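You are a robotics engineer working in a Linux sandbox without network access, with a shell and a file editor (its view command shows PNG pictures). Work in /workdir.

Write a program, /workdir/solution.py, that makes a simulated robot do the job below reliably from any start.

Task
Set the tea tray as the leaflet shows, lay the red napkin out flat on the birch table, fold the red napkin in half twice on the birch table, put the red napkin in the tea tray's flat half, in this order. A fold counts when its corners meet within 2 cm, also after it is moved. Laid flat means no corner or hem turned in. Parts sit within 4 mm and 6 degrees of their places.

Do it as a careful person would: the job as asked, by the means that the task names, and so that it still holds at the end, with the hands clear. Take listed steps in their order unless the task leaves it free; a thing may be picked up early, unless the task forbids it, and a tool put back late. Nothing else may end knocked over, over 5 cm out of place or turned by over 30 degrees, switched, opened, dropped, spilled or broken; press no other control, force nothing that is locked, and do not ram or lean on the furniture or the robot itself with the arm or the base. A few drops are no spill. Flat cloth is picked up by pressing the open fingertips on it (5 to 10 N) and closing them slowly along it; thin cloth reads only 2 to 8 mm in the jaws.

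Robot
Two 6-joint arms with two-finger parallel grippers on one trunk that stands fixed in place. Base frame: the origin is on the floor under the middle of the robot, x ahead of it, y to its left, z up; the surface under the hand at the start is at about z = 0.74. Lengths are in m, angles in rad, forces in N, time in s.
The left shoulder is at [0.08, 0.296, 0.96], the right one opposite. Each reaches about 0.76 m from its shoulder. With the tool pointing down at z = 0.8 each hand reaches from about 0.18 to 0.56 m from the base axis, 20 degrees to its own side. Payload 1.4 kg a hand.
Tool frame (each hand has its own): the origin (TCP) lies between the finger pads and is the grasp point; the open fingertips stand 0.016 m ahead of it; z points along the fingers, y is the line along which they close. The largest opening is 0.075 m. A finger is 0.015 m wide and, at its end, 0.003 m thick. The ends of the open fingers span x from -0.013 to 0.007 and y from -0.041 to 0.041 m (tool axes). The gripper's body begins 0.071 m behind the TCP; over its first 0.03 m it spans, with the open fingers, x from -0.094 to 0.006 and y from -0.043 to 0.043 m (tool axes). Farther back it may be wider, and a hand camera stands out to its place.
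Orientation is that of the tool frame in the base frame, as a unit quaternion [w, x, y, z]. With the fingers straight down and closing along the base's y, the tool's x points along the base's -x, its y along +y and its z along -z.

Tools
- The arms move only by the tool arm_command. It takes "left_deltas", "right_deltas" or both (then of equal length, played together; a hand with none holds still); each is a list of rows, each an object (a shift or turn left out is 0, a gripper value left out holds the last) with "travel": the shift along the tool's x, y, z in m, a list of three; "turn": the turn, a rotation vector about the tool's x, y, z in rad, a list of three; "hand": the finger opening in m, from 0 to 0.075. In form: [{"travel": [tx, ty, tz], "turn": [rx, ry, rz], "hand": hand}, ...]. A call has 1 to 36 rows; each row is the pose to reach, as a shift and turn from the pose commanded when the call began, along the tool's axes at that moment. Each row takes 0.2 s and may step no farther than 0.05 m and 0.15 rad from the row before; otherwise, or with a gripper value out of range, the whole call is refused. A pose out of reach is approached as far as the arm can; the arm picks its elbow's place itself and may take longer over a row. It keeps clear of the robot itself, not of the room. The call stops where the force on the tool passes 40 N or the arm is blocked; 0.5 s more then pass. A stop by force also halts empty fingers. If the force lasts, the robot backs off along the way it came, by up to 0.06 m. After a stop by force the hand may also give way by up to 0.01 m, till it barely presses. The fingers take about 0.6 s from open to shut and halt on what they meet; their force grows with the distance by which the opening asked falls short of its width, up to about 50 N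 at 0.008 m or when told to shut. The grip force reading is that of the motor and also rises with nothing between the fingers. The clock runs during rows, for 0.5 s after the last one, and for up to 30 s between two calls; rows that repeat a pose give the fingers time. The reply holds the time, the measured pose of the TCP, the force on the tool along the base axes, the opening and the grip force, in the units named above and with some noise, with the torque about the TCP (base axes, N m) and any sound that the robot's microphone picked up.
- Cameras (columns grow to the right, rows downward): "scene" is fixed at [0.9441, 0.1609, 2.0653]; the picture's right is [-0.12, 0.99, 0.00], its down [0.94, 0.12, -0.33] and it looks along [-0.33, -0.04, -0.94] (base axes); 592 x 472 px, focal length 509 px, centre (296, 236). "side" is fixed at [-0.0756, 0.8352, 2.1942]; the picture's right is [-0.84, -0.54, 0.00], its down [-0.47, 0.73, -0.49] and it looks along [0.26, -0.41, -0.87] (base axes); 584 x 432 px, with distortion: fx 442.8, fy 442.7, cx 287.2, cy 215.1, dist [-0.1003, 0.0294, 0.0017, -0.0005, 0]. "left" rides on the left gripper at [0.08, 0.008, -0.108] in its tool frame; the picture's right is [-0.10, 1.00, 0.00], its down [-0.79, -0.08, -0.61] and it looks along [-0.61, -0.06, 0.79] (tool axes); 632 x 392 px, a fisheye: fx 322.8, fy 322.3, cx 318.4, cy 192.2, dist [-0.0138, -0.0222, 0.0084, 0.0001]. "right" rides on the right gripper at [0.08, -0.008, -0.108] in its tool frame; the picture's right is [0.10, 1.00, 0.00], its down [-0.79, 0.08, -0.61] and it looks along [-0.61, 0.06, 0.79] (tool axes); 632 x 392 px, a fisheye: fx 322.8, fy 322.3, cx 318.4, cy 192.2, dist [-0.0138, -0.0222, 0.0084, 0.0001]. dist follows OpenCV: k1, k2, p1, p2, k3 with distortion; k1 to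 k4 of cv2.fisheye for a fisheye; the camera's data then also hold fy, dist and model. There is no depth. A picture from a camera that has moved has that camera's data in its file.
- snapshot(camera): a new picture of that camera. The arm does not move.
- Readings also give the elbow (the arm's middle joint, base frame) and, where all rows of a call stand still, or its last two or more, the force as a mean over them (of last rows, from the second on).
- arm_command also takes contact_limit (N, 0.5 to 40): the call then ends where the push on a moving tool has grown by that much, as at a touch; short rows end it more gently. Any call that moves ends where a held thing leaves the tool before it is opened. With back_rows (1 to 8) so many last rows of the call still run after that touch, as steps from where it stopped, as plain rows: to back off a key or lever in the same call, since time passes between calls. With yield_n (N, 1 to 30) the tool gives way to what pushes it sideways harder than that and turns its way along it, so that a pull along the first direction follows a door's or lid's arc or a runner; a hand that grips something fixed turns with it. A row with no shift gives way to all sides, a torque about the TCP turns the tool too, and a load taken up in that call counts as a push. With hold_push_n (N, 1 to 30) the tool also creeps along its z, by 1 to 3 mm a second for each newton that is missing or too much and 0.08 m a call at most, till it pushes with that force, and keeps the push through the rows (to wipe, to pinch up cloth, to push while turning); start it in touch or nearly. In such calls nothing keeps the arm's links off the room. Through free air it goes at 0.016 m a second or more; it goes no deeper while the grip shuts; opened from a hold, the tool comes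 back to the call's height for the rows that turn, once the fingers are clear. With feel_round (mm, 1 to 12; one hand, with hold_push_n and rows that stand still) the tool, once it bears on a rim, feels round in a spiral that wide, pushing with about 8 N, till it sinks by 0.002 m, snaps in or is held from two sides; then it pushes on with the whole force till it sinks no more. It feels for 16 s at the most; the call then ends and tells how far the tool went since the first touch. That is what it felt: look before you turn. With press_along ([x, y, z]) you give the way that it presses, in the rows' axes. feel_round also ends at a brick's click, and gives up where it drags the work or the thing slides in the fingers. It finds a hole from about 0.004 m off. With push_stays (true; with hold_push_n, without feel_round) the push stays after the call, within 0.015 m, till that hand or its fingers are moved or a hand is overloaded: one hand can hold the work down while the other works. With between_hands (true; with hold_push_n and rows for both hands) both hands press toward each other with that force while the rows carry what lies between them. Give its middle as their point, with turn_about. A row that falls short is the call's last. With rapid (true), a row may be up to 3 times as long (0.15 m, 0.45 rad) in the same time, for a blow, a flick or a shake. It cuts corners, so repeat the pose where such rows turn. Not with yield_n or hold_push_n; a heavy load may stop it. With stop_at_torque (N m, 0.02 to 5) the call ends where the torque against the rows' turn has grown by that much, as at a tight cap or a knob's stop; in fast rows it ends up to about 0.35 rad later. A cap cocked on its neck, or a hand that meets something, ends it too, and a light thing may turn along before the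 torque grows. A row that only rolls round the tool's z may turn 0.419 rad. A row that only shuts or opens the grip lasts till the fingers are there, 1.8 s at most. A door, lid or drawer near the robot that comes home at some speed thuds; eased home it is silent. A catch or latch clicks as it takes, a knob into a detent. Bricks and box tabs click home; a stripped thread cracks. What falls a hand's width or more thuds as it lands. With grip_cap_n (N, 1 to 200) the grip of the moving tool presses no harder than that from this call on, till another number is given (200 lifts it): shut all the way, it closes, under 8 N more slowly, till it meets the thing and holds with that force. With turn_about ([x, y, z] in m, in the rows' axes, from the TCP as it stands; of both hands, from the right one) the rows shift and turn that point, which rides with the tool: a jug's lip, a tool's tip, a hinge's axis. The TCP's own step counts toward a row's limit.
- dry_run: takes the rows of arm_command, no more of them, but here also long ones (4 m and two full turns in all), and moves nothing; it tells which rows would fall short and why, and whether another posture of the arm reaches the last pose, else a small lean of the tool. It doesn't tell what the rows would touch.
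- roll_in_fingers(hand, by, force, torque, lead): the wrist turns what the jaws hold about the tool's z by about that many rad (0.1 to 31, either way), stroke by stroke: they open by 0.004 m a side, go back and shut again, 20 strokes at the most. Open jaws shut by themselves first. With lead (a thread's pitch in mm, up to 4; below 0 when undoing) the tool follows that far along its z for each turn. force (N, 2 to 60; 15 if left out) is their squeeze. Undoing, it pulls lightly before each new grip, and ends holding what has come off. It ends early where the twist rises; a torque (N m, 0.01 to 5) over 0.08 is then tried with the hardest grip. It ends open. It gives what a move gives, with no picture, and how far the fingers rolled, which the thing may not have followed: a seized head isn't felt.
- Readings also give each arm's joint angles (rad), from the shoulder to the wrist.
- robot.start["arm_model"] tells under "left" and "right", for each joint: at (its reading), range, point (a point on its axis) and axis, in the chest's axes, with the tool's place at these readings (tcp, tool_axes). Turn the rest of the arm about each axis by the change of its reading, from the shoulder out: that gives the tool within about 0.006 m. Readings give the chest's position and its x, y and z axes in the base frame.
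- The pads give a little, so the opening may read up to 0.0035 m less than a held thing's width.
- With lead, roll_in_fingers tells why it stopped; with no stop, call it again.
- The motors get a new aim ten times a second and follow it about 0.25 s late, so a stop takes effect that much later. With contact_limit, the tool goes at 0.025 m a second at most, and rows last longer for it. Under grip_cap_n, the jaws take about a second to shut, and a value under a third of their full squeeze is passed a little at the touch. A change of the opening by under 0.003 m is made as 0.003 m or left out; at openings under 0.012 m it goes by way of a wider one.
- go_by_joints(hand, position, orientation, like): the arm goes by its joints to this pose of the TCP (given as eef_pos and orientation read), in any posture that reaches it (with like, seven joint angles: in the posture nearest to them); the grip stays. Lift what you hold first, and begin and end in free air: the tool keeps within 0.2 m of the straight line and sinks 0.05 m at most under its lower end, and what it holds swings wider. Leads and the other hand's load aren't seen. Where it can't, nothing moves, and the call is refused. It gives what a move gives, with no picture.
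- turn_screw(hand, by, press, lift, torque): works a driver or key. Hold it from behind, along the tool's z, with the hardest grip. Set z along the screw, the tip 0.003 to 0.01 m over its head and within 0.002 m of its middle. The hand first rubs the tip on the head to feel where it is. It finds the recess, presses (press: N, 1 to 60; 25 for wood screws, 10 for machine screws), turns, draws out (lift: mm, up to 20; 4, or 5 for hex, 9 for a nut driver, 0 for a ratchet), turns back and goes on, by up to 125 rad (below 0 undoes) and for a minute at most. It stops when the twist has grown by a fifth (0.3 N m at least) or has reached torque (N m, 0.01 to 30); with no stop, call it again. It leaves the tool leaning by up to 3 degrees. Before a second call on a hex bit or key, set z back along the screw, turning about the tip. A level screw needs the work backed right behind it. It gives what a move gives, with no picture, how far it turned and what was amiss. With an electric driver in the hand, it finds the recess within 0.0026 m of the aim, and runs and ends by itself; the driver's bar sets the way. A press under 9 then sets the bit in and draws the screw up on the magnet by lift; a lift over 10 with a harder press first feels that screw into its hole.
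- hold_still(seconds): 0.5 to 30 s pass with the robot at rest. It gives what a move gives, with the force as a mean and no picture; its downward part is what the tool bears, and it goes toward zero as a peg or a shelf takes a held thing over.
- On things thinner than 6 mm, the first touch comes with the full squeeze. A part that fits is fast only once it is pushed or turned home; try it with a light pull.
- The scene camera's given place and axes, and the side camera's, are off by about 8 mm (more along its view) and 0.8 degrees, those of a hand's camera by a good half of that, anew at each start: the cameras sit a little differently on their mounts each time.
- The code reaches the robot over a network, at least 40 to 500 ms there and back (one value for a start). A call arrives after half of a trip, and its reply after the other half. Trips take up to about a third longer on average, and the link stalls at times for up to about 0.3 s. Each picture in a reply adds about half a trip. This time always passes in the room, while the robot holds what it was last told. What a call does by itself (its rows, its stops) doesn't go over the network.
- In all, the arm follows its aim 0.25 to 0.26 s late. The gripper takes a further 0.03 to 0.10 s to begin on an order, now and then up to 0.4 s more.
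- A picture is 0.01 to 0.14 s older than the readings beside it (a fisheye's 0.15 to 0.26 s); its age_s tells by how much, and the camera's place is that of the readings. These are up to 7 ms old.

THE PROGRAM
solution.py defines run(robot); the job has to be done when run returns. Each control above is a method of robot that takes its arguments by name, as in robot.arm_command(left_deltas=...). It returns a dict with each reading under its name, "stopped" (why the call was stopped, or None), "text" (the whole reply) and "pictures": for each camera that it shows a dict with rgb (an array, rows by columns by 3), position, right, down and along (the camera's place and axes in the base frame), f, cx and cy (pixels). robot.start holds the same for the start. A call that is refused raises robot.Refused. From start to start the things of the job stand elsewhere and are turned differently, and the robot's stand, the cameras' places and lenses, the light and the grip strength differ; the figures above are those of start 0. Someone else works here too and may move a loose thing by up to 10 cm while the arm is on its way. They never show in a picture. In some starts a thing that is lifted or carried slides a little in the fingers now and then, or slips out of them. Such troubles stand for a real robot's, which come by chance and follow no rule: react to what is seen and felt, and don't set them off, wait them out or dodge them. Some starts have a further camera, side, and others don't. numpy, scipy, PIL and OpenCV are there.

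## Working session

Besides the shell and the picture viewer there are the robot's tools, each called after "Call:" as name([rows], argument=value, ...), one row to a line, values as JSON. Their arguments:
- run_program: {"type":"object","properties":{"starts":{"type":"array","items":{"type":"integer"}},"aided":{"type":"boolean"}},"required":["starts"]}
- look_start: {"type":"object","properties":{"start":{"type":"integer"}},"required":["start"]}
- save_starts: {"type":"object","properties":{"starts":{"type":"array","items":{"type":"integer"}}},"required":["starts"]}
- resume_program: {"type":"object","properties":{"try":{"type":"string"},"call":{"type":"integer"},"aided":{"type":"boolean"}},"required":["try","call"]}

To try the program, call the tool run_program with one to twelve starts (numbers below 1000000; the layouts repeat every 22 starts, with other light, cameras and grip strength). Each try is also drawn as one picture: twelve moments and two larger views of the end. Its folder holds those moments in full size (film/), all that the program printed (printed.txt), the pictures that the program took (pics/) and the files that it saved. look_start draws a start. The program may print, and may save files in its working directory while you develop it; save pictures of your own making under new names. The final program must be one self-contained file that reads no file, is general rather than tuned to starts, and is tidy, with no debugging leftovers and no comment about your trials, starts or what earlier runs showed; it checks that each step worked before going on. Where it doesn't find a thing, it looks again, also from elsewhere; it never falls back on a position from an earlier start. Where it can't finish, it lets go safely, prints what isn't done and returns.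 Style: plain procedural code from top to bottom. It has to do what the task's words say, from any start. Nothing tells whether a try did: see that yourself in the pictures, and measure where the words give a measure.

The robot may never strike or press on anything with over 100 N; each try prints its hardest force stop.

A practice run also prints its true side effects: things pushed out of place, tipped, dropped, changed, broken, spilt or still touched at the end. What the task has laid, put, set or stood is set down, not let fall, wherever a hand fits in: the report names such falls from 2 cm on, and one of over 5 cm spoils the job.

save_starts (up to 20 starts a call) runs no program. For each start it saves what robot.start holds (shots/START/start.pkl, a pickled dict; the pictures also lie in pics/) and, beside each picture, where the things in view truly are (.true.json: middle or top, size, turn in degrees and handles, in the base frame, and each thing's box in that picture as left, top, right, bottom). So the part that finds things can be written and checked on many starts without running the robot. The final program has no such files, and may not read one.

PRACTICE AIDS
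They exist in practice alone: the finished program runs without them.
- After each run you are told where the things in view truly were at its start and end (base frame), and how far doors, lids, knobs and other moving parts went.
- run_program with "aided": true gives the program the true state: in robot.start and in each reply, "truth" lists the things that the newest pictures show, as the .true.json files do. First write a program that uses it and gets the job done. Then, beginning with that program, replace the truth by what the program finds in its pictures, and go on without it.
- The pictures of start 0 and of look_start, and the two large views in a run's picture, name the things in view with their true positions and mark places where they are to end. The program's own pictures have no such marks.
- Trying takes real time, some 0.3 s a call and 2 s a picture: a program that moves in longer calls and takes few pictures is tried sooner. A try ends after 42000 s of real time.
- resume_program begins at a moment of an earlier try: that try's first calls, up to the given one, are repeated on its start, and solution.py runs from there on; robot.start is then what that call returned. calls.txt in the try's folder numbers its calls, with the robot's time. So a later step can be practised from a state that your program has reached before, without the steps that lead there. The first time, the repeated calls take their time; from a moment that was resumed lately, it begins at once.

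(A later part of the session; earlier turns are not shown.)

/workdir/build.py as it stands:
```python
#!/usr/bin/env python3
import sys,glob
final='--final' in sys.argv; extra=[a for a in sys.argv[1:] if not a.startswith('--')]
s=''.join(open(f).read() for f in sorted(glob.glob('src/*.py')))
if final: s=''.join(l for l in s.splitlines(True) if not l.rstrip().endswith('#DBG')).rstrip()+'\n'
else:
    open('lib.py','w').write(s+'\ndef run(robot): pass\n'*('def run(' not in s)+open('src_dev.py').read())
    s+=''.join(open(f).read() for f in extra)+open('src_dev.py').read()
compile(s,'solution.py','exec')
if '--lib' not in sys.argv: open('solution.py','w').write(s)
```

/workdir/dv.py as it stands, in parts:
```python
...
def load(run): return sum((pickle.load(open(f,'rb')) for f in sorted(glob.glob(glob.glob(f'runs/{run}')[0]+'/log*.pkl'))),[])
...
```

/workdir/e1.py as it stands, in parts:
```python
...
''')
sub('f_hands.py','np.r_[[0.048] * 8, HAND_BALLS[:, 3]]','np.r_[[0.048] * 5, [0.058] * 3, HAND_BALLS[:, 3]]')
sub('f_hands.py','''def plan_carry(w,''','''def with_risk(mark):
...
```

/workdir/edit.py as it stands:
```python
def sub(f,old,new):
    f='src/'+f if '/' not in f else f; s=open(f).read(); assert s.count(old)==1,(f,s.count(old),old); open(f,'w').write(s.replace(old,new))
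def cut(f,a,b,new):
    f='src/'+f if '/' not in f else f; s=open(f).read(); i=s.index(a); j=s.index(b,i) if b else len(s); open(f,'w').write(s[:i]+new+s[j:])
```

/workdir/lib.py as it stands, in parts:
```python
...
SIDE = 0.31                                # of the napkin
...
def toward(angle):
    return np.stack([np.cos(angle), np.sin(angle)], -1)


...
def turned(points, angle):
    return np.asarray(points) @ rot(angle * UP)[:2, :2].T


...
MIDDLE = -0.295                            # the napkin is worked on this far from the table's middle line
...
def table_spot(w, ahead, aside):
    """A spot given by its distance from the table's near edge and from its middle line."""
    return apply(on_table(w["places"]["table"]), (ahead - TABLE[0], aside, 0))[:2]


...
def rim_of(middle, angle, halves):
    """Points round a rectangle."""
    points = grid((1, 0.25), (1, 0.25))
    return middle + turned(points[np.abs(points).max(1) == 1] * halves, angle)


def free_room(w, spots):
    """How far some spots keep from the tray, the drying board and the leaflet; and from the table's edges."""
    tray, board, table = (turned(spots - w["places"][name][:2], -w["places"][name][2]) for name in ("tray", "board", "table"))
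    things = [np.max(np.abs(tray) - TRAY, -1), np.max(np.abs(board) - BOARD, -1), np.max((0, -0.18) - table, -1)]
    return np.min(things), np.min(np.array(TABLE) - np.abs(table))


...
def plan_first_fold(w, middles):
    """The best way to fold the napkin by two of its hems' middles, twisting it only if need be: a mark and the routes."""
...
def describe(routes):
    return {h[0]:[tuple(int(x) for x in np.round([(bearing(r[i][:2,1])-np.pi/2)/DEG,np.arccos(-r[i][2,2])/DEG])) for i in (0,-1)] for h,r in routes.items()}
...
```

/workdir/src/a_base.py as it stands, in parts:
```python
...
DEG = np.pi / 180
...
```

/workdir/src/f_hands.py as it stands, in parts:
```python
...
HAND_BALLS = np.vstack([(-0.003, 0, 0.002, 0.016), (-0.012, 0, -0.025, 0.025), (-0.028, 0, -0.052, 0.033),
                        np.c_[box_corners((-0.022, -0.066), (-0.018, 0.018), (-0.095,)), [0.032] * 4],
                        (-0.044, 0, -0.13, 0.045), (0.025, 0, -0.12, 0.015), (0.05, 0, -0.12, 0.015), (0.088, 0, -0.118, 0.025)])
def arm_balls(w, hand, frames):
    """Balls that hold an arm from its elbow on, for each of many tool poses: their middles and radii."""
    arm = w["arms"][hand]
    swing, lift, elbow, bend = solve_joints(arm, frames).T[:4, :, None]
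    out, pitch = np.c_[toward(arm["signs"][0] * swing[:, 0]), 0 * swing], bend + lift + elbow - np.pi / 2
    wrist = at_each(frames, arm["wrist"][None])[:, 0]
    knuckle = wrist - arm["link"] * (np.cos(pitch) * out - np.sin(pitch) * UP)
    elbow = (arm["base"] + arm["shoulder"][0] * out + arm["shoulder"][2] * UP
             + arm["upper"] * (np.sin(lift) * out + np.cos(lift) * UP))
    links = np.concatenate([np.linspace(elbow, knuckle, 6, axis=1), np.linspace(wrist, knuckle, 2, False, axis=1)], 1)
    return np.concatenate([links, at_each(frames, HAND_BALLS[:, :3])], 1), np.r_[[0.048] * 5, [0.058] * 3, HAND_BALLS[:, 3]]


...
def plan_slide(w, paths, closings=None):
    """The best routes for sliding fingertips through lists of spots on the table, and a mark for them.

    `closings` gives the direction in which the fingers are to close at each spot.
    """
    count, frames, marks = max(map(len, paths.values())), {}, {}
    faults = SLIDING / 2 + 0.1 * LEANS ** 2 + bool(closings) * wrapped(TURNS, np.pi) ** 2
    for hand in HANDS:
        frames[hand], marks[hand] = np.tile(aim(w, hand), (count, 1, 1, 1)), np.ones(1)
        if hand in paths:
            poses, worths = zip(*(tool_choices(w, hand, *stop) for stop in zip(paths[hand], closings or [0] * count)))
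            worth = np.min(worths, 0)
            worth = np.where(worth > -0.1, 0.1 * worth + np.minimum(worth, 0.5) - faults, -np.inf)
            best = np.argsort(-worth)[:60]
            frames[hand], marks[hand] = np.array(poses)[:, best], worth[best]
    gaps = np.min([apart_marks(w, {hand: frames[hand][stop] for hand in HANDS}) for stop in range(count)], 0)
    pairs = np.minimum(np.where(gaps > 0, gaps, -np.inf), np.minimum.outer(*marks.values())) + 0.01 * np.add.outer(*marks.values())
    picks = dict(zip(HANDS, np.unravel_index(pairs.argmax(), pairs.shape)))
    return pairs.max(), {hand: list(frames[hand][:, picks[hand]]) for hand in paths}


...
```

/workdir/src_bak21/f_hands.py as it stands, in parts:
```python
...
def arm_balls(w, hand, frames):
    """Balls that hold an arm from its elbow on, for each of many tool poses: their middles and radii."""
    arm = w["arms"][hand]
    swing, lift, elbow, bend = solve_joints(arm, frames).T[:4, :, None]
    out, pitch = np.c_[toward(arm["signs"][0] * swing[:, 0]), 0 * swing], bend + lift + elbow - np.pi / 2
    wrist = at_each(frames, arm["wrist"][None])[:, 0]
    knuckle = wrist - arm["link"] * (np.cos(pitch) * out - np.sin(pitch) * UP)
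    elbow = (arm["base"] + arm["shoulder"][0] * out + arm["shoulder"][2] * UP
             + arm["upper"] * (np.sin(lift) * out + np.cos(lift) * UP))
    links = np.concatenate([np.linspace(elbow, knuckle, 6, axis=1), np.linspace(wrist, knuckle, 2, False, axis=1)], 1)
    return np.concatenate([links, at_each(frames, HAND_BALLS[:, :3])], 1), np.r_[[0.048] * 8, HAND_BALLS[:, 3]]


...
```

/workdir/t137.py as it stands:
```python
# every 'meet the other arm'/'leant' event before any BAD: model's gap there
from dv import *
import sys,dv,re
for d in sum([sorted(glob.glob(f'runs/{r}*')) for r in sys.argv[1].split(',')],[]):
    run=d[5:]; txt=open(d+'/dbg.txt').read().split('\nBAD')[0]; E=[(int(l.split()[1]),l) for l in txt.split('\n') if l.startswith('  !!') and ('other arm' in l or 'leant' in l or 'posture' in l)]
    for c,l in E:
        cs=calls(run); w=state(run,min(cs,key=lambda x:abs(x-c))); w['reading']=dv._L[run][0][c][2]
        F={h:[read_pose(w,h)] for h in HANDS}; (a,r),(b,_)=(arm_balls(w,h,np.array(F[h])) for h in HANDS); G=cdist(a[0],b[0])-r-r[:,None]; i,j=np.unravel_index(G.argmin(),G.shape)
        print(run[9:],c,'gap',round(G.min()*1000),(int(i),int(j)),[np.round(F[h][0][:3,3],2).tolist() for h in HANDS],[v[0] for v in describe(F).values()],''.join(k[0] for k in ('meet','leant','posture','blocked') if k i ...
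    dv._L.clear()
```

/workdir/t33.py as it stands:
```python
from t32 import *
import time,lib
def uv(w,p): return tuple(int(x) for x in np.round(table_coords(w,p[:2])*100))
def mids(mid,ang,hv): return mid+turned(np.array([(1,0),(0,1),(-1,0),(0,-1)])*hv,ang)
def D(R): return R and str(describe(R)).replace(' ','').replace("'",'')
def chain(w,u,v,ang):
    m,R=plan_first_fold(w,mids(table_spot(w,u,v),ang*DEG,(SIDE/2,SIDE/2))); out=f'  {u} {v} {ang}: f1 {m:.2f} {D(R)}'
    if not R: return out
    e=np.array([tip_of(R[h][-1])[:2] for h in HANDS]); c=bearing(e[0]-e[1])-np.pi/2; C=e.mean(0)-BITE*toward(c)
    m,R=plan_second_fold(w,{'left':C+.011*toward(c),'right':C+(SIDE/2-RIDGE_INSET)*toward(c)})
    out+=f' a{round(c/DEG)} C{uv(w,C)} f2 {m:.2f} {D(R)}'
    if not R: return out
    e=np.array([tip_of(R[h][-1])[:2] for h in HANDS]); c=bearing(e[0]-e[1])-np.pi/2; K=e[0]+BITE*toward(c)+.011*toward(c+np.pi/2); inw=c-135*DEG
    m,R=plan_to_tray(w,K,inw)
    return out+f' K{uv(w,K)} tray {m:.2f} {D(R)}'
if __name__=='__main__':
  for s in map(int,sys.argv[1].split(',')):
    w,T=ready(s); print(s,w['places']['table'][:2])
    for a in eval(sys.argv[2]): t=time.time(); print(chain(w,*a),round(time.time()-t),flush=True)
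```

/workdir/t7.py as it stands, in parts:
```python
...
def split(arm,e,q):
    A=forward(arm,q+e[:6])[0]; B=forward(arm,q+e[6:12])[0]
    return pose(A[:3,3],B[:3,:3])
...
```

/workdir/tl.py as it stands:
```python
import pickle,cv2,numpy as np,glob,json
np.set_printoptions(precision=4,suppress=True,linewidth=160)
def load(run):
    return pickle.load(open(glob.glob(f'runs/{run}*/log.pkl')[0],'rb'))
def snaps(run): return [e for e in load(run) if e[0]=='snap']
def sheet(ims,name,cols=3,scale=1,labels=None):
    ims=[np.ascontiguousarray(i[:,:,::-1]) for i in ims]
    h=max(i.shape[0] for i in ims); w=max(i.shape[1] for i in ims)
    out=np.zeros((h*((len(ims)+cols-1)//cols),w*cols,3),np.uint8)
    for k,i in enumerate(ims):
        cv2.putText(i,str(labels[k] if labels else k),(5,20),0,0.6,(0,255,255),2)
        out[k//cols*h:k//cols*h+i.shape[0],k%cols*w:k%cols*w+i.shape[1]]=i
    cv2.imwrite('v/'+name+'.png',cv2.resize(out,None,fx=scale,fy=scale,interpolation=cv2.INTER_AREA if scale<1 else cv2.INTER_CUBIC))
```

```bash
cd /workdir && cat src/h_fold.py src/z_run.py
```

```text
# ---------------------------------------------------------------- folding

BITE = 0.018                               # a pleat reaches this far up between the fingers
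HANG = SIDE / 2 - BITE                     # how far the hems hang below the fingertips
HEM_INSET = 0.011                          # a fold's crease is pinched this far from its end
RIDGE = 0.061                              # for the second fold, the first crease's middle is lifted this high
DRAG = 0.016                               # and drawn this far away from the hems;
RIDGE_INSET = 0.039                        # the ridge is taken this far from them,
RIDGE_OPENING = 0.045                      # from this opening,
RIDGE_SLOPE = 18 * DEG                     # where it falls by this much
RIDGE_BITE = 0.038                         # and reaches this far up between the fingers
TWO_LAYERS = 0.0017                        # a pleat of two layers reads thicker than this,
WHOLE_RIDGE = (0.0023, 0.006)              # and their ridge between these
SPREAD = 0.006                             # the hands part by this much to keep the ridge taut


def lifted_to(far):
    """Steps that lift cloth by its crease till it hangs free, and carry it to `far` from where it is to end."""
    high = HANG + 0.035
    return [(0, 0, 0.4 * high), (0, 0, 0.8 * high)] + [(share, share * far, high) for share in (0.25, 0.5, 0.75, 1)]


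def first_fold_places(w):
    """Ways to lay the first fold: the crease is drawn toward the robot's left, and some way on so that no hem stays
    rolled under. Each is (worth, the crease's middle, the direction across it, steps)."""
    descent = np.array([(1, 1, 1), (1, 0.76, 0.84), (1, 0.5, 0.58), (1, 0.25, 0.28), (1, 0.09, 0.06), (1, 0, 0)])
    places = []
    for ahead, aside, across in grid((0.08, 0.02), (0.09, 0.03), (15 * DEG, 15 * DEG)) + (0.16, -0.25, -60 * DEG):
        middle = table_spot(w, ahead, aside)
        things, edges = free_room(w, rim_of(middle + 0.04 * toward(across), across, (SIDE / 4 + 0.04, SIDE / 2)))
        if things > 0.005 and edges > -0.07:
            line = {"left": middle - (SIDE / 4 - 0.011) * toward(across),
                    "right": middle + (SIDE / 4 - RIDGE_INSET) * toward(across)}
            _, _, marks, faults = ridge_grips(w, line)
            worth = 1.5 * np.max(np.where(marks > 0, marks, -1) - faults)
            worth += 0.5 * aside - 5 * max(0, 0.025 - things) - 3 * max(0, 0.01 - edges)
            places += [(worth + 6 * far, middle - (SIDE / 4 - BITE) * toward(across), across,
                        lifted_to(far) + list(descent * (1, far, HANG))) for far in (0.2, 0.24)]
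    return places


def crease_frame(middle, across, level=0.0, tip_over=0.0):
    """The frame of a held crease: x across it, y along it to the left hand; `tip_over` points the fingers back."""
    return pose(np.r_[middle, TABLE_Z + level], rot(across * UP) @ rot((0, tip_over, 0)))


def frame_of(line):
    return crease_frame((line["left"] + line["right"]) / 2, bearing(line["left"] - line["right"]) - np.pi / 2)


def ridge_grips(w, line):
    """Each hand's ways to take the second crease, leaning away from the other; the right one then swings to bring the
    ridge level. Returns the poses that take it, those that hold it (in its frame), and each pair's mark and fault."""
    reach, taking, holding, faults = np.linalg.norm(line["left"] - line["right"]) / 2, {}, {}, []
    for hand, side, shares, spread in (("left", 1, [0], 0), ("right", -1, [1, 0.5, 0], SPREAD)):
        ways = [(lean * DEG, share, flip) for lean in (20, 25, 30, 35, 40, 44, 48) for share in shares for flip in (1, -1)]
        before, holding[hand] = (np.array([fingertips((0, side * (reach + held * spread)), -side * flip * np.pi / 2,
                                                      flip * (lean - held * share * RIDGE_SLOPE), -TABLE_Z)
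                                           for lean, share, flip in ways]) for held in (0, 1))
        taking[hand] = frame_of(line) @ before
        faults.append([0.5 * abs(lean - 40 * DEG) + shares[0] - share for lean, share, _ in ways])
    marks = [np.minimum.outer(*(pose_marks(w, hand, taking[hand]) for hand in HANDS)), apart_marks(w, taking),
             apart_marks(w, {hand: frame_of(line) @ holding[hand] for hand in HANDS})]
    return taking, holding, np.min(marks, 0), np.add.outer(*faults)


def second_fold_ways(w, first):
    """Ways to carry the second crease from its `first` frame: it is drawn up over the table's near edge, which sweeps
    all four layers back. Each is a worth and the frames on the way."""
    ways, start = [], bearing(first[:2, 0])
    for ahead, aside, across in grid((0.03, 0.015), (0.06, 0.03), (15 * DEG, 15 * DEG)) + (0.15, -0.24, 15 * DEG):
        crease = table_spot(w, ahead, aside)
        things, edges = free_room(w, rim_of(crease - (SIDE / 4 - BITE) * toward(across), across, (SIDE / 4, SIDE / 4)))
        behind = min(0.045 + SIDE / 4 * np.sin(across), table_spot(w, 0, aside)[0] - PLATE[0] - 0.022)
        far = (ahead + behind) / np.cos(across)
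        if things > 0.01 and behind > 0.02 + SIDE / 4 * np.sin(across):
            worth = 2 * aside - across - 10 * max(0, 0.005 - edges) - 5 * max(0, 0.04 - things)
            corner = crease + turned((0.01, 0.055), across)
            worth += np.clip(taking_mark(w, {"left": corner}, across + 135 * DEG), -1.5, 0.4)
            steps = lifted_to(far) + [(1, far, HANG - 0.03), (1, far / 2 + 0.01, HANG / 2), (1, 0.02, 0.028), (1, 0, 0.008)]
            for hanging, lying in np.array([(10, 10), (25, 10), (40, 10), (25, 25), (40, 25), (-5, -5)]) * DEG:
                frames = [crease_frame(first[:2, 3] + share * (crease - first[:2, 3]) - back * toward(across),
                                       start + share * wrapped(across - start), up,
                                       share * lying + back / far * (hanging - lying)) for share, back, up in steps]
                ways.append((worth - 0.5 * abs(lying - 10 * DEG) - 0.2 * abs(hanging - lying), np.array(frames)))
    return sorted(ways, key=lambda way: -way[0])


def middle_line(middles, first, inset):
    """The hands' spots on the line from the middle of a side to the middle of the opposite one."""
    left, right = middles[first], middles[first - 2]
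    along = unit(left - right)
    return {"left": left - inset[0] * along, "right": right + inset[1] * along}


def trail_of(route):
    """The direction in which cloth trails at the end of a route."""
    return unit(tip_of(route[-2])[:2] - tip_of(route[-1])[:2])


def lay_crease(w, routes, lag):
    """Lay a held crease down with both halves trailing, and let go."""
    carry(w, routes, 0.1, lag)
    w["trail"] = trail_of(routes["left"])
    shot(w, "laid", HANDS)  #DBG
    let_down(w, w["trail"])


def plan_first_fold(w, middles):
    """The best way to fold the napkin by two of its hems' middles, twisting it only if need be: a mark and the routes."""
    places, best = first_fold_places(w), (0, None)
    for stiffness, first in product((12, 3), range(4)):
        spots = middle_line(middles, first, (HEM_INSET, HEM_INSET))
        along, fault = spots["left"] - spots["right"], int(stiffness < 12)
        closing, reach = bearing(along) - np.pi / 2, np.linalg.norm(along) / 2
        choices = [(worth - fault, crease_spots(middle, across, reach), {hand: across for hand in HANDS},
                    wrapped(across - closing), toward(across), tipped(across, 35 * DEG), steps)
                   for worth, middle, across, steps in places if worth - fault + 1 > best[0]]
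        plan = plan_carry(w, spots, {hand: closing for hand in HANDS}, choices, (30, 30, stiffness, 2))
        best = max(best, plan, key=lambda plan: plan[0])
    return best


def make_handy(w, red, outline):
    """Slide and turn the flat napkin to where it is easiest to fold."""
    middle, square = table_spot(w, SIDE / 2 + 0.012, MIDDLE + 0.03), toward(np.arange(4) * np.pi / 2) * SIDE / 2
    angle = max(w["places"]["table"][2] + np.array([0, 8, 16]) * DEG,
                key=lambda angle: plan_first_fold(w, middle + turned(square, angle))[0])
    shift_napkin(w, red, outline, middle, wrapped(angle - bearing(sides_of(four_corners(outline))[0]), np.pi / 2))


def first_fold(w, red, outline):
    """Fold the flat napkin by the middles of two opposite hems. True if it was lifted."""
    for _ in range(3):
        mark, routes = plan_first_fold(w, side_middles(outline))
        print("  fold", round(mark, 2), routes and describe(routes))  #DBG
        if routes:
            taken = take_cloth(w, red, routes, 8, smooth=True, eased=True)
            if taken:
                lay_crease(w, routes, 0.012)
            return taken
        make_handy(w, red, outline)
        red, outline = see_napkin(w)
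        if not is_flat(outline, True):
            break
    return False


def see_folded(w):
    """The map of the folded napkin and its outline, with the corners that hang over the table's near edge filled in."""
    red, outline = see_napkin(w)
    seen = outline[table_coords(w, outline)[:, 0] > 0.006]
    corners = four_corners(seen)
    corners = np.roll(corners, -table_coords(w, corners)[:, 0].argmin(), 0)
    ahead = table_coords(w, corners)[:, 0]
    if len(seen) < len(outline) and (ahead[0] < -0.008 or ahead[1::2].min() < 0.014):
        for index in np.flatnonzero(ahead[1::2] < 0.014) * 2 + 1:
            side = corners[index] - corners[2]
            corners[index] = corners[2] + unit(side) * max(np.linalg.norm(side), SIDE / (1 + (np.linalg.norm(side) < 0.2)))
        corners[0] = corners[1] + corners[3] - corners[2]
        whole = evenly_spaced(corners[[0, 1, 2, 3, 0]])
        points = np.vstack([seen, whole[table_coords(w, whole)[:, 0] <= 0.006]])
        outline = evenly_spaced(points[np.argsort(bearing(points - points.mean(0)))])
    return red, outline


def creased_side(w, outline):
    """Which side of the folded napkin is the crease that the hands last held."""
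    middles = side_middles(outline)
    return np.argmin(unit(middles - middles.mean(0)) @ w["trail"])


def plan_second_fold(w, line):
    """The best way to take the second crease at the hands' spots and to lay it down: a mark and the routes."""
    (taking, holding, grip_marks, faults), best = ridge_grips(w, line), (-np.inf, None)
    for worth, frames in second_fold_ways(w, frame_of(line)):
        if worth + 0.5 <= best[0]:
            break
        poses = {hand: frames @ holding[hand][:, None] for hand in HANDS}
        poses["right"][:, :-2, 2, 3] -= RIDGE_BITE - BITE
        poses["right"][:, -2:, :2, 3] -= (RIDGE_BITE - BITE) * unit(frames[-1, :2, 0])
        marks = [pose_marks(w, hand, poses[hand].reshape(-1, 4, 4)).reshape(-1, len(frames)).min(1) for hand in HANDS]
        marks = np.minimum(np.minimum.outer(*marks), grip_marks)
        worths = worth + np.where(marks > 0, np.minimum(marks, 0.5), -np.inf) - faults
        picks = np.unravel_index(worths.argmax(), worths.shape)
        routes = {hand: [taking[hand][pick], *poses[hand][pick]] for hand, pick in zip(HANDS, picks)}
        if worths.max() > best[0] and route_mark(w, routes) > 0:
            best = (worths.max(), routes)
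    return best


def regrip(w, hand, by):
    """Loosen the fingers round a standing pleat, move them along it and shut them again."""
    set_grip(w, hand, 0.014)
    move(w, hand, shifted(aim(w, hand), by), speed=0.03, rest=1)
    for _ in range(2):
        set_grip(w, hand, 0, 1)
    print("  regrip", opening(w, hand))  #DBG


def take_ridge(w, left, right):
    """Lift the crease with the left hand and close the right one on the ridge; if it doesn't hold both layers, draw the
    ridge up farther and try again. `left` and `right` are the hands' poses on the flat cloth."""
    along = unit(tip_of(right) - tip_of(left))
    for more in (0, 0.012, 0.024):
        drag = DRAG + more
        move(w, "left", shifted(left, (RIDGE + more / 3) * UP + (0.008 - drag) * along), speed=0.05, rest=2)
        shot(w, "ridge", ["right"])  #DBG
        ridge = shifted(right, 0.007 * UP - (0.008 + drag) * along)
        move(w, "right", shifted(ridge, 0.03 * UP + 0.01 * along), shifted(ridge, 0.004 * UP), speed=0.05)
        settle(w, ["right"])
        move(w, "right", ridge, speed=0.03, rest=2)
        for width in (0.022, 0.01, 0, 0):
            play(w, {"right": [ridge]}, {"right": width})
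        shot(w, "took", ["right"])  #DBG
        if WHOLE_RIDGE[0] < opening(w, "right") < WHOLE_RIDGE[1] or more > 0.02:
            return
        set_grip(w, "right", RIDGE_OPENING, 4)
        move(w, "right", shifted(ridge, 0.04 * UP + 0.02 * along), speed=0.05)


def second_fold(w, red, outline, inset):
    """Fold the halved napkin across. Fingers pressed on its open side would take up the top layer only, so the left
    hand lifts the middle of the crease, `inset` from it, and the right one takes the ridge that this raises in both layers.

    True if the left hand closed on nothing.
    """
    line = middle_line(side_middles(outline), creased_side(w, outline), (inset, RIDGE_INSET))
    mark, routes = plan_second_fold(w, line)
    print("  fold", round(mark, 2), routes and describe(routes))  #DBG
    targets = routes and hover(w, {hand: route[0] for hand, route in routes.items()}, red, PINCH, True)
    if not targets:
        return False
    left, right = (targets[hand] for hand in HANDS)
    along = unit(tip_of(right) - tip_of(left))
    move(w, "right", shifted(right, 0.06 * UP + 0.03 * along), speed=0.08, grip=RIDGE_OPENING)
    pinch(w, {"left": left}, 9)
    for _ in range(2):
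        if has_cloth(w, "left") and opening(w, "left") < TWO_LAYERS:
            regrip(w, "left", -0.007 * along - 0.001 * UP)
            left = shifted(left, -0.007 * along)
    if not has_cloth(w, "left"):
        withdraw(w, HANDS)
        return True
    take_ridge(w, left, right)
    spare = apart(left, targets["left"])[0]
    routes["left"] = [shifted(frame, spare * unit(tip_of(frame) - tip_of(other))) for frame, other in zip(*routes.values())]
    lay_crease(w, routes, 0)
    return False


# ---------------------------------------------------------------- putting the napkin in the tray

CORNER_INSET = 0.014                       # the folded napkin is taken this far from its closed corner
INTO_TRAY = [(0, 0, 0.035), (0.3, 0.08, 0.07), (1, 0.27, 0.07), (1, 0.2, 0.07), (1, 0.1, 0.05), (1, 0.03, 0.02), (1, 0, 0)]


def tray_places(w, inward):
    """Ways to draw the folded napkin by its closed corner over the tray's near right corner into the flat half."""
    tray = w["places"]["tray"]
    trail, places = tray[2] - 135 * DEG, []
    for margin in (0.024, 0.031, 0.038, 0.044, 0.05, 0.056):
        corner = apply(on_table(tray), (TRAY_INSIDE[0] - margin, INSERT_EDGE - min(margin, 0.038), 0))[:2]
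        for tilt in np.array([0, 15, 23, 30, 36]) * DEG:
            places.append((-20 * margin - 0.3 * tilt, {"left": corner + CORNER_INSET * toward(trail)},
                           {"left": trail + np.pi / 2}, wrapped(trail - inward), toward(trail),
                           tipped(trail + np.pi / 2, tilt), INTO_TRAY))
    return places


def closed_corner(w, corners):
    """Which corner of the twice folded napkin is the middle of the cloth."""
    return np.argmin(unit(corners - corners.mean(0)) @ turned(w["trail"], np.pi / 4))


def plan_to_tray(w, corner, inward):
    """The best way to draw the napkin into the tray by a corner, taken askew only if need be: a mark and the route."""
    for strictness in (8, 2, 0.5):
        mark, routes = plan_carry(w, {"left": corner + CORNER_INSET * toward(inward)}, {"left": inward + np.pi / 2},
                                  tray_places(w, inward), (strictness, 0, 0.4 * strictness, 0.05), TRAY_FLOOR + 0.005)
        if routes:
            break
    return mark, routes


def draw_into_tray(w, red, outline):
    """Squeeze the folded napkin's closed corner, which holds all four layers, and draw it into the tray."""
    corners = four_corners(outline)
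    closed = closed_corner(w, corners)
    mark, routes = plan_to_tray(w, corners[closed], bearing(corners[closed - 2] - corners[closed]))
    print("  to tray", round(mark, 2), routes and describe(routes))  #DBG
    if routes and take_cloth(w, red, routes, 5, OPEN, True):
        shot(w, "taken", ["left"])  #DBG
        carry(w, routes, 0.08)
        shot(w, "laid", ["left"])  #DBG
        withdraw(w, ["left"], 0.035)


# ---------------------------------------------------------------- the job

STEPS = ("set the tea tray", "lay the napkin flat", "fold it in half", "fold it in half again", "put it in the tray")


def is_folded(outline, folds, short, long, bent):
    """Whether an outline is that of the napkin after so many folds: four sides, none too `short`, `long` or `bent`."""
    corners = four_corners(outline)
    spare = np.sort(np.linalg.norm(sides_of(corners), axis=1)) - np.array([0.5, 0.5, 1 / folds, 1 / folds]) * SIDE
    return -short < spare.min() and spare.max() < long and np.abs(beyond(corners, outline)).max() < bent


def is_in_tray(w, outline):
    ahead, aside = turned(outline - w["places"]["tray"][:2], -w["places"]["tray"][2]).T
    return max(np.abs(ahead).max() - TRAY_INSIDE[0], aside.max() - INSERT_EDGE, -aside.min() - TRAY_INSIDE[1]) < 0.012


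def open_again(w, red, outline):
    """Undo folds that came out badly, by the top layer on the side away from the last crease."""
    area, corners, tips = area_of(outline) / SIDE ** 2, four_corners(outline), tips_of(outline)
    crease = creased_side(w, outline)
    if 0.42 < area < 0.65 and lay_by_best_hem(w, red, outline, [(1, tips[crease - 2], tips[crease - 1])], 0.02):
        return
    if area < 0.65:
        closed = closed_corner(w, corners)
        shake_out(w, red, corners[closed - 2] + 0.05 * unit(corners[closed] - corners[closed - 2]))


def fold_once(w):
    """Lay the napkin flat and fold it in half. Returns its map and its outline."""
    for leeway in np.linspace(1, 1.6, 5):
        w["steps done"] = 1
        red, outline = lay_flat(w)
        w["steps done"] = 2
        if first_fold(w, red, outline):
            red, outline = see_folded(w)
            tell(w, "fold1", outline)  #DBG
            if is_folded(outline, 1, 0.025 * leeway, 0.028 * leeway, 0.022 * leeway):
                w["steps done"] = 3
                return red, outline
            print("BAD first fold")  #DBG
            open_again(w, red, outline)
    raise RuntimeError("the napkin could not be folded in half")


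def fold_again(w, red, outline):
    """Fold the halved napkin across. Returns its map and its outline."""
    inset = HEM_INSET
    for _ in range(6):
        inset += 0.004 * second_fold(w, red, outline, inset)
        red, outline = see_folded(w)
        tell(w, "fold2", outline)  #DBG
        if not is_folded(outline, 1, 0.04, 0.02, 0.02):
            return red, outline
    raise RuntimeError("the halved napkin could not be taken up")


def fold_twice(w):
    """Lay the napkin flat and fold it in half twice."""
    for last in (False, True):
        red, outline = fold_again(w, *fold_once(w))
        if is_folded(outline, 2, 0.025, 0.02, 0.016):
            w["steps done"] = 4
            return
        print("BAD second fold")  #DBG
        if not last:
            open_again(w, red, outline)
    raise RuntimeError("the napkin could not be folded a second time")


def check_tray(w):
    """Look at the tray again, and at the uppermost parts in it."""
    place, share = search_tray(take(w, w["fixed"][0]), w["places"]["tray"])
    print("  tray", place - w["places"]["tray"], share)  #DBG
    if share > 0.5 and np.linalg.norm(place - w["places"]["tray"]) > 0.015:
        move_tray(w, place)
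    covered = [part.get("on") for part in PARTS.values()]
    doubtful = [name for name in PARTS if name not in covered]
    for target in calibration_poses(w)["left"][4:]:
        if doubtful and travel(w, "left", target):
            view, parts = look(w, "left"), w["parts"]
            doubtful = [name for name in doubtful if not see_seated(dict(w, parts=dict(parts)), view, name)]
    park(w)
    if doubtful:
        print("Not done: the " + " and the ".join(doubtful) + " no longer seem to sit right in the tray.")


def put_in_tray(w):
    red, outline = see_folded(w)
    for _ in range(4):
        draw_into_tray(w, red, outline)
        red, outline = see_folded(w)
        tell(w, "tray", outline)  #DBG
        if not is_folded(outline, 2, 0.06, 0.04, 0.03):
            raise RuntimeError("the napkin came unfolded on its way to the tray")
        if is_in_tray(w, outline):
            return
    raise RuntimeError("the napkin could not be brought into the tray's flat half")


def empty_hands(w):
    """Set down whatever the hands hold, and take them out of the way."""
    settle(w)
    for hand in HANDS:
        if hand in w["held"]:
            put_aside(w, hand)
        elif has_cloth(w, hand):
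            here = aim(w, hand)
            move(w, hand, shifted(here, (TABLE_Z + 0.02 - tip_of(here)[2]) * UP), speed=0.05, contact_limit=8)
            withdraw(w, [hand])
    park(w)


def run(robot):
    w = make_world(robot)
    try:
        set_tray(w, calibrate(w))
        fold_twice(w)
        check_tray(w)
        put_in_tray(w)
    except Exception as trouble:
        traceback.print_exc(file=sys.stdout)  #DBG
        print(f"Stopped: {trouble}. Not done: {', '.join(STEPS[w['steps done']:])}.")
        try:
            empty_hands(w)
        except robot.Refused as refusal:
            print(f"The hands could not be taken out of the way: {refusal}")
```

```bash
cd /workdir && python3 - <<'E'
from edit import *
sub('f_hands.py',"np.r_[[0.048] * 5, [0.058] * 3, HAND_BALLS[:, 3]]","np.r_[[0.048] * 8, HAND_BALLS[:, 3]]")
sub('f_hands.py',"""    pairs = np.minimum(np.where(gaps > 0, gaps, -np.inf), np.minimum.outer(*marks.values())) + 0.01 * np.add.outer(*marks.values())
""","""    pairs = np.minimum(np.where(gaps > 0, gaps, -np.inf), np.minimum.outer(*marks.values()))
    pairs += 0.01 * np.add.outer(*marks.values()) - 0.05 * np.maximum(2 - gaps, 0)
""")
E
./build.py; grep -n "slide" runs/141_start407/dbg.txt | head; grep -n "leant" runs/141_start40[37]/dbg.txt | cut -c1-200 | head; python3 t137.py 141
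```

```text
659:  slide 0.62 {'r': [(75, 0), (75, 0)]} {'r': [[0.09, -0.35], [0.08, -0.15]]}
665:  slide 0.53 {'l': [(-165, 20), (-165, 20)], 'r': [(75, 0), (75, 0)]} {'l': [[0.14, -0.19], [0.04, -0.17], [0.13, -0.17]], 'r': [[0.09, -0.4], [0.03, -0.41], [0.12, -0.41]]}
676:  slide 0.58 {'r': [(0, 20), (0, 20)]} {'r': [[0.17, -0.3], [0.17, -0.3], [0.27, -0.27]]}
694:  slide 0.31 {'l': [(-45, 40), (-45, 40)], 'r': [(75, 0), (75, 0)]} {'l': [[0.24, -0.18], [0.03, -0.18], [0.12, -0.18]], 'r': [[0.19, -0.38], [0.03, -0.41], [0.12, -0.41]]}
702:  slide 0.61 {'l': [(-150, 0), (-150, 0)], 'r': [(75, 0), (75, 0)]} {'l': [[0.08, -0.18], [0.03, -0.17]], 'r': [[0.08, -0.41], [0.03, -0.42]]}
710:  slide 0.58 {'r': [(0, 20), (0, 20)]} {'r': [[0.22, -0.29], [0.12, -0.29], [0.27, -0.27]]}
758:  slide 0.62 {'r': [(75, 0), (75, 0)]} {'r': [[0.06, -0.31], [0.08, -0.49]]}
764:  slide 0.1 {'l': [(-45, 48), (-45, 48)], 'r': [(75, 0), (75, 0)]} {'l': [[0.23, -0.23], [0.03, -0.12], [0.12, -0.12]], 'r': [[0.17, -0.44], [0.03, -0.36], [0.12, -0.36]]}
runs/141_start407/dbg.txt:666:  !! 1047 1565.3 ['left hand out of reach, approached as far as the arm can: row 32 (row 32: the arm would meet the other arm; short by 0.02 m and 0.052 rad)', 'the left 
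runs/141_start407/dbg.txt:667:  !! 1048 1566.4 ['left hand out of reach, approached as far as the arm can: row 2 (row 2: joint 4 at its end (1 is at the shoulder); short by 0.01 m and 0.0 rad)', 'the 
runs/141_start407/dbg.txt:668:  !! 1049 1567.4 ['right hand out of reach, approached as far as the arm can: row 2 (row 2: the arm would meet the other arm; short by 0.008 m and 0.0 rad)', 'the left fo
runs/141_start407/dbg.txt:669:  !! 1051 1570.4 ['left hand out of reach, approached as far as the arm can: row 2 (row 2: the arm would meet the other arm; short by 0.012 m and 0.035 rad)', 'the left f
403 692 gap 71 (6, 14) [[0.46, -0.11, 0.82], [0.45, -0.32, 0.9]] [(-166, 19), (70, 2)] m
403 693 gap 53 (6, 14) [[0.49, -0.12, 0.82], [0.45, -0.32, 0.9]] [(-166, 21), (70, 2)] p
406 610 gap 49 (14, 13) [[0.37, 0.08, 0.79], [0.36, -0.18, 0.8]] [(-99, 4), (-266, 2)] m
407 1047 gap 41 (6, 7) [[0.49, -0.05, 0.89], [0.41, -0.27, 0.82]] [(-159, 21), (74, 2)] ml
407 1048 gap 45 (6, 7) [[0.49, -0.04, 0.89], [0.42, -0.27, 0.82]] [(-159, 21), (74, 2)] l
407 1049 gap 45 (6, 7) [[0.49, -0.04, 0.89], [0.43, -0.27, 0.82]] [(-159, 21), (74, 2)] ml
407 1051 gap 41 (6, 7) [[0.49, -0.05, 0.89], [0.42, -0.27, 0.82]] [(-159, 21), (75, 1)] ml
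407 1055 gap 46 (6, 5) [[0.49, -0.05, 0.91], [0.42, -0.27, 0.82]] [(-162, 22), (77, 1)] m
407 1059 gap 55 (7, 14) [[0.47, -0.06, 0.82], [0.44, -0.29, 0.89]] [(-165, 20), (77, 2)] m
```

```bash
cd /workdir && cat t100.py; python3 - <<'E'
import pickle
FL=pickle.load(open('flats2.pkl','rb'))
print([ (k,int(k.split('start')[1])%22) for k in FL])
E
```

```text
from t33 import *
from multiprocessing import Pool
w,T=ready(int(sys.argv[1]))
def f(a): return chain(w,*a)
with Pool(2) as p:
    for o in p.imap(f,eval(sys.argv[2])): print(o,flush=True)
[('123_start341', 11), ('123_start345', 15), ('123_start346', 16), ('123_start347', 17), ('123_start348', 18), ('123_start350', 20), ('123_start351', 21), ('123_start354', 2), ('123_start359', 7), ('123_start360', 8), ('141_start396', 0), ('141_start398', 2), ('141_start399', 3), ('141_start400', 4), ('141_start401', 5), ('141_start402', 6), ('141_start403', 7), ('141_start404', 8), ('141_start405', 9), ('141_start406', 10), ('141_start407', 11)]
```

```bash
cd /workdir && cat > t139.py <<'E'
# make_handy's target in layout 7: plan marks for nearby places
from dv import *
from multiprocessing import Pool
FL=pickle.load(open('flats2.pkl','rb'))
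def f(a):
    run,du,dv_,ang=a
    w,o=FL[run]
    middle, square = table_spot(w, SIDE / 2 + 0.012+du, MIDDLE + 0.03+dv_), toward(np.arange(4) * np.pi / 2) * SIDE / 2
    m,R=plan_first_fold(w, middle + turned(square, w['places']['table'][2]+ang*DEG))
    return a,round(m,2),R and describe(R)
if __name__=='__main__':
    A=[(r,du,dv_,ang) for r in ('141_start403',) for du in (0,.015) for dv_ in (0,.03) for ang in (0,8,16)]
    with Pool(2) as p:
        for o in p.imap(f,A): print(o,flush=True)
E
time python3 t139.py; grep -n "  fold \|^FLAT" runs/141_start403/dbg.txt runs/123_start359/dbg.txt | cut -c1-220 | head -30
```

```text
(('141_start403', 0, 0, 0), 0, None)
(('141_start403', 0, 0, 8), np.float64(0.47), {'l': [(-81, 30), (-132, 39)], 'r': [(-261, 0), (30, 35)]})
(('141_start403', 0, 0, 16), np.float64(0.47), {'l': [(-73, 30), (-132, 39)], 'r': [(-253, 10), (30, 36)]})
(('141_start403', 0, 0.03, 0), np.float64(1.4), {'l': [(-269, 20), (15, 45)], 'r': [(-269, 10), (15, 36)]})
(('141_start403', 0, 0.03, 8), np.float64(0.47), {'l': [(-81, 30), (-132, 39)], 'r': [(-261, 0), (30, 35)]})
(('141_start403', 0, 0.03, 16), np.float64(1.33), {'l': [(-73, 20), (-132, 39)], 'r': [(-253, 10), (30, 36)]})
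(('141_start403', 0.015, 0, 0), 0, None)
(('141_start403', 0.015, 0, 8), 0, None)
(('141_start403', 0.015, 0, 16), np.float64(0.45), {'l': [(-73, 30), (-132, 39)], 'r': [(-253, 20), (30, 40)]})
(('141_start403', 0.015, 0.03, 0), 0, None)
(('141_start403', 0.015, 0.03, 8), np.float64(0.47), {'l': [(-81, 30), (-132, 39)], 'r': [(-261, 10), (30, 36)]})
(('141_start403', 0.015, 0.03, 16), np.float64(1.04), {'l': [(-73, 30), (-132, 39)], 'r': [(-253, 30), (30, 40)]})
runs/141_start403/dbg.txt:385:FLAT [] 0.288 [181. 227. 142. 214.] [37. 13.  6. 67.] 48 far flat False
runs/141_start403/dbg.txt:391:FLAT ['spread'] 0.473 [243. 225. 158. 269.] [13. 20.  6.  3.] 26 far flat False
runs/141_start403/dbg.txt:399:FLAT ['comb'] 0.535 [295. 313. 241. 143.] [  4. 102.   6.  19.] 51 far flat False
runs/141_start403/dbg.txt:406:FLAT ['draw'] 0.638 [278. 340. 260. 200.] [ 5. 83. 10. 39.] 48 far flat False
runs/141_start403/dbg.txt:427:FLAT ['lay'] 0.657 [289. 216. 308. 211.] [15.  4.  3.  9.] 12 far flat True
runs/141_start403/dbg.txt:433:FLAT ['dip'] 0.955 [280. 317. 309. 308.] [ 3.  3.  5. 14.] 18 far flat True
runs/141_start403/dbg.txt:439:FLAT ['draw'] 0.937 [285. 313. 308. 296.] [ 2.  5.  5. 10.] 14 far flat True
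runs/141_start403/dbg.txt:449:FLAT ['push'] 0.907 [264. 304. 305. 312.] [1. 3. 7. 2.] 7 far flat True
runs/141_start403/dbg.txt:455:FLAT ['dip'] 0.697 [204. 304. 235. 309.] [3. 4. 6. 3.] 5 far flat True
runs/141_start403/dbg.txt:461:FLAT ['draw'] 0.993 [303. 315. 307. 311.] [3. 1. 5. 6.] 4 far flat True
runs/141_start403/dbg.txt:467:FLAT ['draw'] 0.977 [310. 306. 305. 306.] [4. 5. 6. 5.] 4 far flat True
runs/141_start403/dbg.txt:468:  fold 0 None
runs/141_start403/dbg.txt:476:FLAT [] 0.961 [307. 306. 306. 298.] [3. 5. 4. 5.] 6 far flat True
runs/141_start403/dbg.txt:482:FLAT ['draw'] 0.974 [307. 310. 307. 301.] [5. 5. 5. 5.] 3 far flat True
runs/141_start403/dbg.txt:483:  fold 0 None
runs/141_start403/dbg.txt:489:  fold 0.93 {'l': [(-82, 30), (-147, 35)], 'r': [(-262, 10), (15, 36)]}
runs/141_start403/dbg.txt:521:FLAT [] 0.293 [226. 218. 253.  58.] [ 7. 12. 43.  5.] 21 far flat False
runs/141_start403/dbg.txt:527:FLAT ['spread'] 0.29 [266. 185.  67. 245.] [45.  9.  5.  5.] 20 far flat False
runs/141_start403/dbg.txt:531:FLAT ['comb'] 0.291 [265. 185.  67. 244.] [45.  9.  5.  5.] 19 far flat False
runs/141_start403/dbg.txt:538:FLAT ['draw'] 0.294 [235. 189. 129. 178.] [27.  3.  8.  8.] 15 far flat False
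runs/141_start403/dbg.txt:544:FLAT ['spread'] 0.295 [239. 207. 142. 150.] [22.  5. 14.  1.] 13 far flat False
runs/141_start403/dbg.txt:548:FLAT ['comb'] 0.295 [239. 207. 142. 150.] [22.  5. 15.  1.] 12 far flat False
runs/141_start403/dbg.txt:554:FLAT ['miss'] 0.295 [239. 207. 143. 149.] [21.  5. 15.  1.] 13 far flat False
runs/141_start403/dbg.txt:560:FLAT ['spread'] 0.328 [256. 222. 184. 132.] [19.  9. 19.  5.] 13 far flat False
runs/141_start403/dbg.txt:568:FLAT ['comb'] 0.319 [261. 226. 214.  73.] [19.  8. 19.  3.] 11 far flat False
runs/141_start403/dbg.txt:592:FLAT ['lay'] 0.225 [175. 215.  74. 286.] [50. 52.  4. 26.] 45 far flat False
runs/141_start403/dbg.txt:598:FLAT ['draw'] 0.232 [257. 164. 165. 160.] [88. 35.  3. 15.] 69 far flat False
runs/141_start403/dbg.txt:604:FLAT ['spread'] 0.258 [ 56. 143. 334. 440.] [  8.   3.   3. 180.] 45 far flat False
runs/141_start403/dbg.txt:608:FLAT ['comb'] 0.258 [ 56. 143. 335. 440.] [  8.   3.   3. 180.] 45 far flat False
runs/141_start403/dbg.txt:615:FLAT ['miss'] 0.258 [133. 192. 286. 317.] [  7.  46.   3. 128.] 32 far flat False
real	0m17.362s
user	0m29.587s
sys	0m2.186s
```

```bash
cd /workdir && cat > t139.py <<'E'
# make_handy's target in layout 7: plan marks for nearby places
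from dv import *
import sys
from multiprocessing import Pool
FL=pickle.load(open('flats2.pkl','rb'))
def f(a):
    run,du,dv_,ang=a
    w,o=FL[run]
    middle, square = table_spot(w, SIDE / 2 + 0.012+du, MIDDLE + 0.03+dv_), toward(np.arange(4) * np.pi / 2) * SIDE / 2
    m,R=plan_first_fold(w, middle + turned(square, w['places']['table'][2]+ang*DEG))
    return '%.2f/%3.0f'%(m,1000*free_room(w,rim_of(middle,w['places']['table'][2]+ang*DEG,(SIDE/2,SIDE/2)))[0])
if __name__=='__main__':
    with Pool(2) as p:
        for du in (-.005,.005,.015):
            for dv_ in (0,.015,.03,.045):
                print(du,dv_,p.map(f,[(sys.argv[1],du,dv_,ang) for ang in (-4,0,4,8,12,16)]),flush=True)
E
time python3 t139.py 141_start403
```

```text
-0.005 0 ['0.00/ 23', '0.00/ 30', '0.34/ 31', '0.47/ 32', '0.47/ 34', '1.17/ 34']
-0.005 0.015 ['0.00/  8', '0.00/ 15', '0.47/ 18', '0.47/ 18', '1.17/ 19', '1.33/ 21']
-0.005 0.03 ['0.00/ -7', '1.30/  0', '0.47/  3', '1.17/  7', '1.33/  7', '1.33/  6']
-0.005 0.045 ['0.00/-20', '1.88/-15', '0.47/-10', '1.33/ -8', '1.33/ -3', '1.33/ -4']
0.005 0 ['0.00/ 20', '0.00/ 30', '0.00/ 33', '0.47/ 32', '0.47/ 34', '0.47/ 36']
0.005 0.015 ['0.00/  8', '0.00/ 15', '0.23/ 18', '0.47/ 22', '0.47/ 19', '1.17/ 21']
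0.005 0.03 ['0.00/ -7', '1.48/  0', '0.47/  3', '0.47/  7', '1.17/ 12', '1.33/  6']
0.005 0.045 ['0.00/-22', '1.91/-15', '0.47/ -9', '0.47/ -8', '1.33/ -3', '1.33/  2']
0.015 0 ['0.00/ 20', '0.00/ 30', '0.00/ 33', '0.00/ 37', '0.47/ 34', '0.45/ 36']
0.015 0.015 ['0.00/  7', '0.00/ 15', '0.00/ 18', '0.47/ 22', '0.45/ 27', '0.45/ 21']
0.015 0.03 ['0.00/ -7', '0.00/  0', '0.19/  6', '0.47/  7', '0.45/ 12', '1.04/ 16']
0.015 0.045 ['0.00/-22', '0.00/-15', '0.47/ -9', '0.47/ -2', '0.80/ -3', '0.74/  2']
real	1m45.541s
user	3m3.337s
sys	0m14.748s
```

```bash
cd /workdir && python3 - <<'E'
from edit import *
sub('h_fold.py',"table_spot(w, SIDE / 2 + 0.012, MIDDLE + 0.03)","table_spot(w, SIDE / 2 + 0.012, MIDDLE + 0.045)")
sub('h_fold.py',"np.array([0, 8, 16]) * DEG,","np.array([0, 8, 14]) * DEG,")
E
./build.py && cat src/e_cloth.py
```

```text
# ---------------------------------------------------------------- seeing the napkin

CELL = 0.002                               # of the map on which the napkin is drawn, and between points of its outline
SIDE = 0.31                                # of the napkin


def map_axes(w):
    table = w["places"]["table"]
    return table[0] + np.arange(-0.48, 0.3, CELL), table[1] + np.arange(-0.68, 0.4, CELL)


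def red_map(w, view, level=0.002):
    """A map of the table from a picture: 1 where it shows the napkin, -1 where something else, 0 where nothing."""
    tint = top_view(view, tints(w, view), *map_axes(w), level)
    shows = top_view(view, view["free"], *map_axes(w), level) > 0.99
    (xs, ys), (x, y, z) = map_axes(w), view["pose"][:3, 3]
    shows &= np.hypot(xs[:, None] - x, ys - y) < 2.5 * (z - TABLE_Z)
    shows &= (np.abs(xs - w["places"]["table"][0]) < TABLE[0] + 0.02)[:, None] & (ys > w["places"]["table"][1] - TABLE[1] - 0.02)
    return shows * np.where((tint[..., 0] > 0.14) & (tint.sum(-1) > 0.32), 1, -1).astype(np.float32)


def smoothed(ring_of_points, reach):
    weights = np.hanning(2 * reach + 3)[1:-1]
    return sum(np.roll(ring_of_points, by - reach, 0) * weight for by, weight in enumerate(weights / weights.sum()))


def evenly_spaced(points):
    along = np.r_[0, np.cumsum(np.linalg.norm(np.diff(points, axis=0), axis=1))]
    return np.transpose([np.interp(np.arange(0, along[-1], CELL), along, values) for values in points.T])


def napkin_outline(w, red):
    """Evenly spaced points round the largest red patch of a map, anticlockwise."""
    patches = cv2.morphologyEx(np.uint8(red > 0), cv2.MORPH_OPEN, np.ones((2, 2), np.uint8), anchor=(0, 0))
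    patches = np.roll(patches, (1, 1), (0, 1))
    cells = max(cv2.findContours(patches, cv2.RETR_EXTERNAL, cv2.CHAIN_APPROX_NONE)[0], key=cv2.contourArea)[:, 0]
    xs, ys = map_axes(w)
    return evenly_spaced(smoothed(np.c_[xs[cells[:, 1]], ys[cells[:, 0]]], 2))


def cross(a, b):
    return a[..., 0] * b[..., 1] - a[..., 1] * b[..., 0]


def bearing(v):
    return np.arctan2(v[..., 1], v[..., 0])


def toward(angle):
    return np.stack([np.cos(angle), np.sin(angle)], -1)


def wrapped(angle, period=2 * np.pi):
    return (angle + period / 2) % period - period / 2


def area_of(outline):
    return cross(outline, np.roll(outline, -1, 0)).sum() / 2


def corner_marks(outline):
    """How much each point of an outline looks like a corner of the napkin (0 to 1), and the way inward from it."""
    marks = 1
    for reach, angle, leeway in ((7, 100, 30), (14, 95, 28), (24, 92, 30)):
        ahead, behind = (unit(np.roll(outline, by, 0) - outline) for by in (-reach, reach))
        inside = (bearing(behind) - bearing(ahead)) % (2 * np.pi)
        marks = marks / (1 + ((inside / DEG - angle) / leeway) ** 2)
    return marks, bearing(ahead) + inside / 2


def likely_corners(outline):
    """The indices of an outline's most corner-like points."""
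    marks = corner_marks(outline)[0]
    return np.flatnonzero((marks >= np.max([np.roll(marks, by) for by in range(-12, 13)], 0)) & (marks > 0.02))


def likely_hems(outline):
    """Pairs of likely corners with a whole hem between them, anticlockwise, as (mark, first, second); the best first."""
    marks, hems = corner_marks(outline)[0], []
    for first in likely_corners(outline):
        for second in likely_corners(outline):
            hem = np.roll(outline, -first, 0)[:(second - first) % len(outline) + 1]
            length, span = len(hem) * CELL, np.linalg.norm(hem[-1] - hem[0])
            if 0.55 * SIDE < length < 1.15 * SIDE:
                notches = np.maximum(-wrapped(np.diff(bearing(np.diff(hem[::8], axis=0)))), 0).sum()
                doubt = ((length - 0.97 * SIDE) / 0.08) ** 2 + ((length - span) / 0.1) ** 2 + (notches / 0.7) ** 2
                doubt += 4 * (length < SIDE - 0.025 and area_of(outline) > 0.8 * SIDE ** 2)
                hems.append((np.sqrt(marks[first] * marks[second]) / (1 + doubt), first, second))
    return sorted(hems, reverse=True)


def turned(points, angle):
    return np.asarray(points) @ rot(angle * UP)[:2, :2].T


def sides_of(corners):
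    return np.roll(corners, -1, 0) - corners


def beyond(corners, points):
    """How far points lie outside a polygon whose corners run anticlockwise (below 0: inside)."""
    return cross(points[:, None] - corners, unit(sides_of(corners))).max(1)


def four_corners(outline):
    """The corners of the four straight sides that fit an outline best, anticlockwise."""
    corners = cv2.boxPoints(cv2.minAreaRect(np.float32(outline))).astype(float)
    corners = corners[::int(np.sign(area_of(corners)))]

    def misfit(x):
        return np.r_[beyond(x.reshape(4, 2), outline), 0.1 * (x - corners.ravel())]

    return least_squares(misfit, corners.ravel(), loss="cauchy", f_scale=0.002).x.reshape(4, 2)


def tips_of(outline):
    """The indices of a four-cornered outline's corners, anticlockwise."""
    corners = four_corners(outline)
    ways = unit(sides_of(corners))
    return (outline @ (np.roll(ways, 1, 0) - ways).T).argmax(0)


def side_middles(outline):
    """The middles of a four-cornered outline's sides, anticlockwise."""
    tips = tips_of(outline)
    return outline[(tips + (np.roll(tips, -1) - tips) % len(outline) // 2) % len(outline)]


def hems_of(outline):
    """A napkin's outline as edges to look for in pictures."""
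    along = np.c_[unit(np.roll(outline, -2, 0) - np.roll(outline, 2, 0)), 0 * outline[:, 0]]
    return outline_of(np.c_[outline, 0 * outline[:, 0] + TABLE_Z + 0.002], along, np.cross(along, UP), (0, 0.7, 0.3))[::3]


def shows_napkin(red):
    """Whether a map holds a red patch that is large enough to be the napkin."""
    areas = cv2.connectedComponentsWithStats(np.uint8(red > 0))[2][1:, cv2.CC_STAT_AREA]
    return areas.max(initial=0) * CELL ** 2 > 0.08 * SIDE ** 2


def see_napkin(w):
    """The map of the napkin and its outline, seen with the hands out of the way, or else by their cameras."""
    park(w)
    red = red_map(w, take(w, w["fixed"][0]))
    if not shows_napkin(red):
        for hand, targets in calibration_poses(w).items():
            for target in targets:
                travel(w, hand, target)
                red = np.sign(2 * red_map(w, look(w, hand)) + red)
            park(w, [hand])
    if not shows_napkin(red):
        raise RuntimeError("the napkin is nowhere to be seen on the table")
    return red, napkin_outline(w, red)
```

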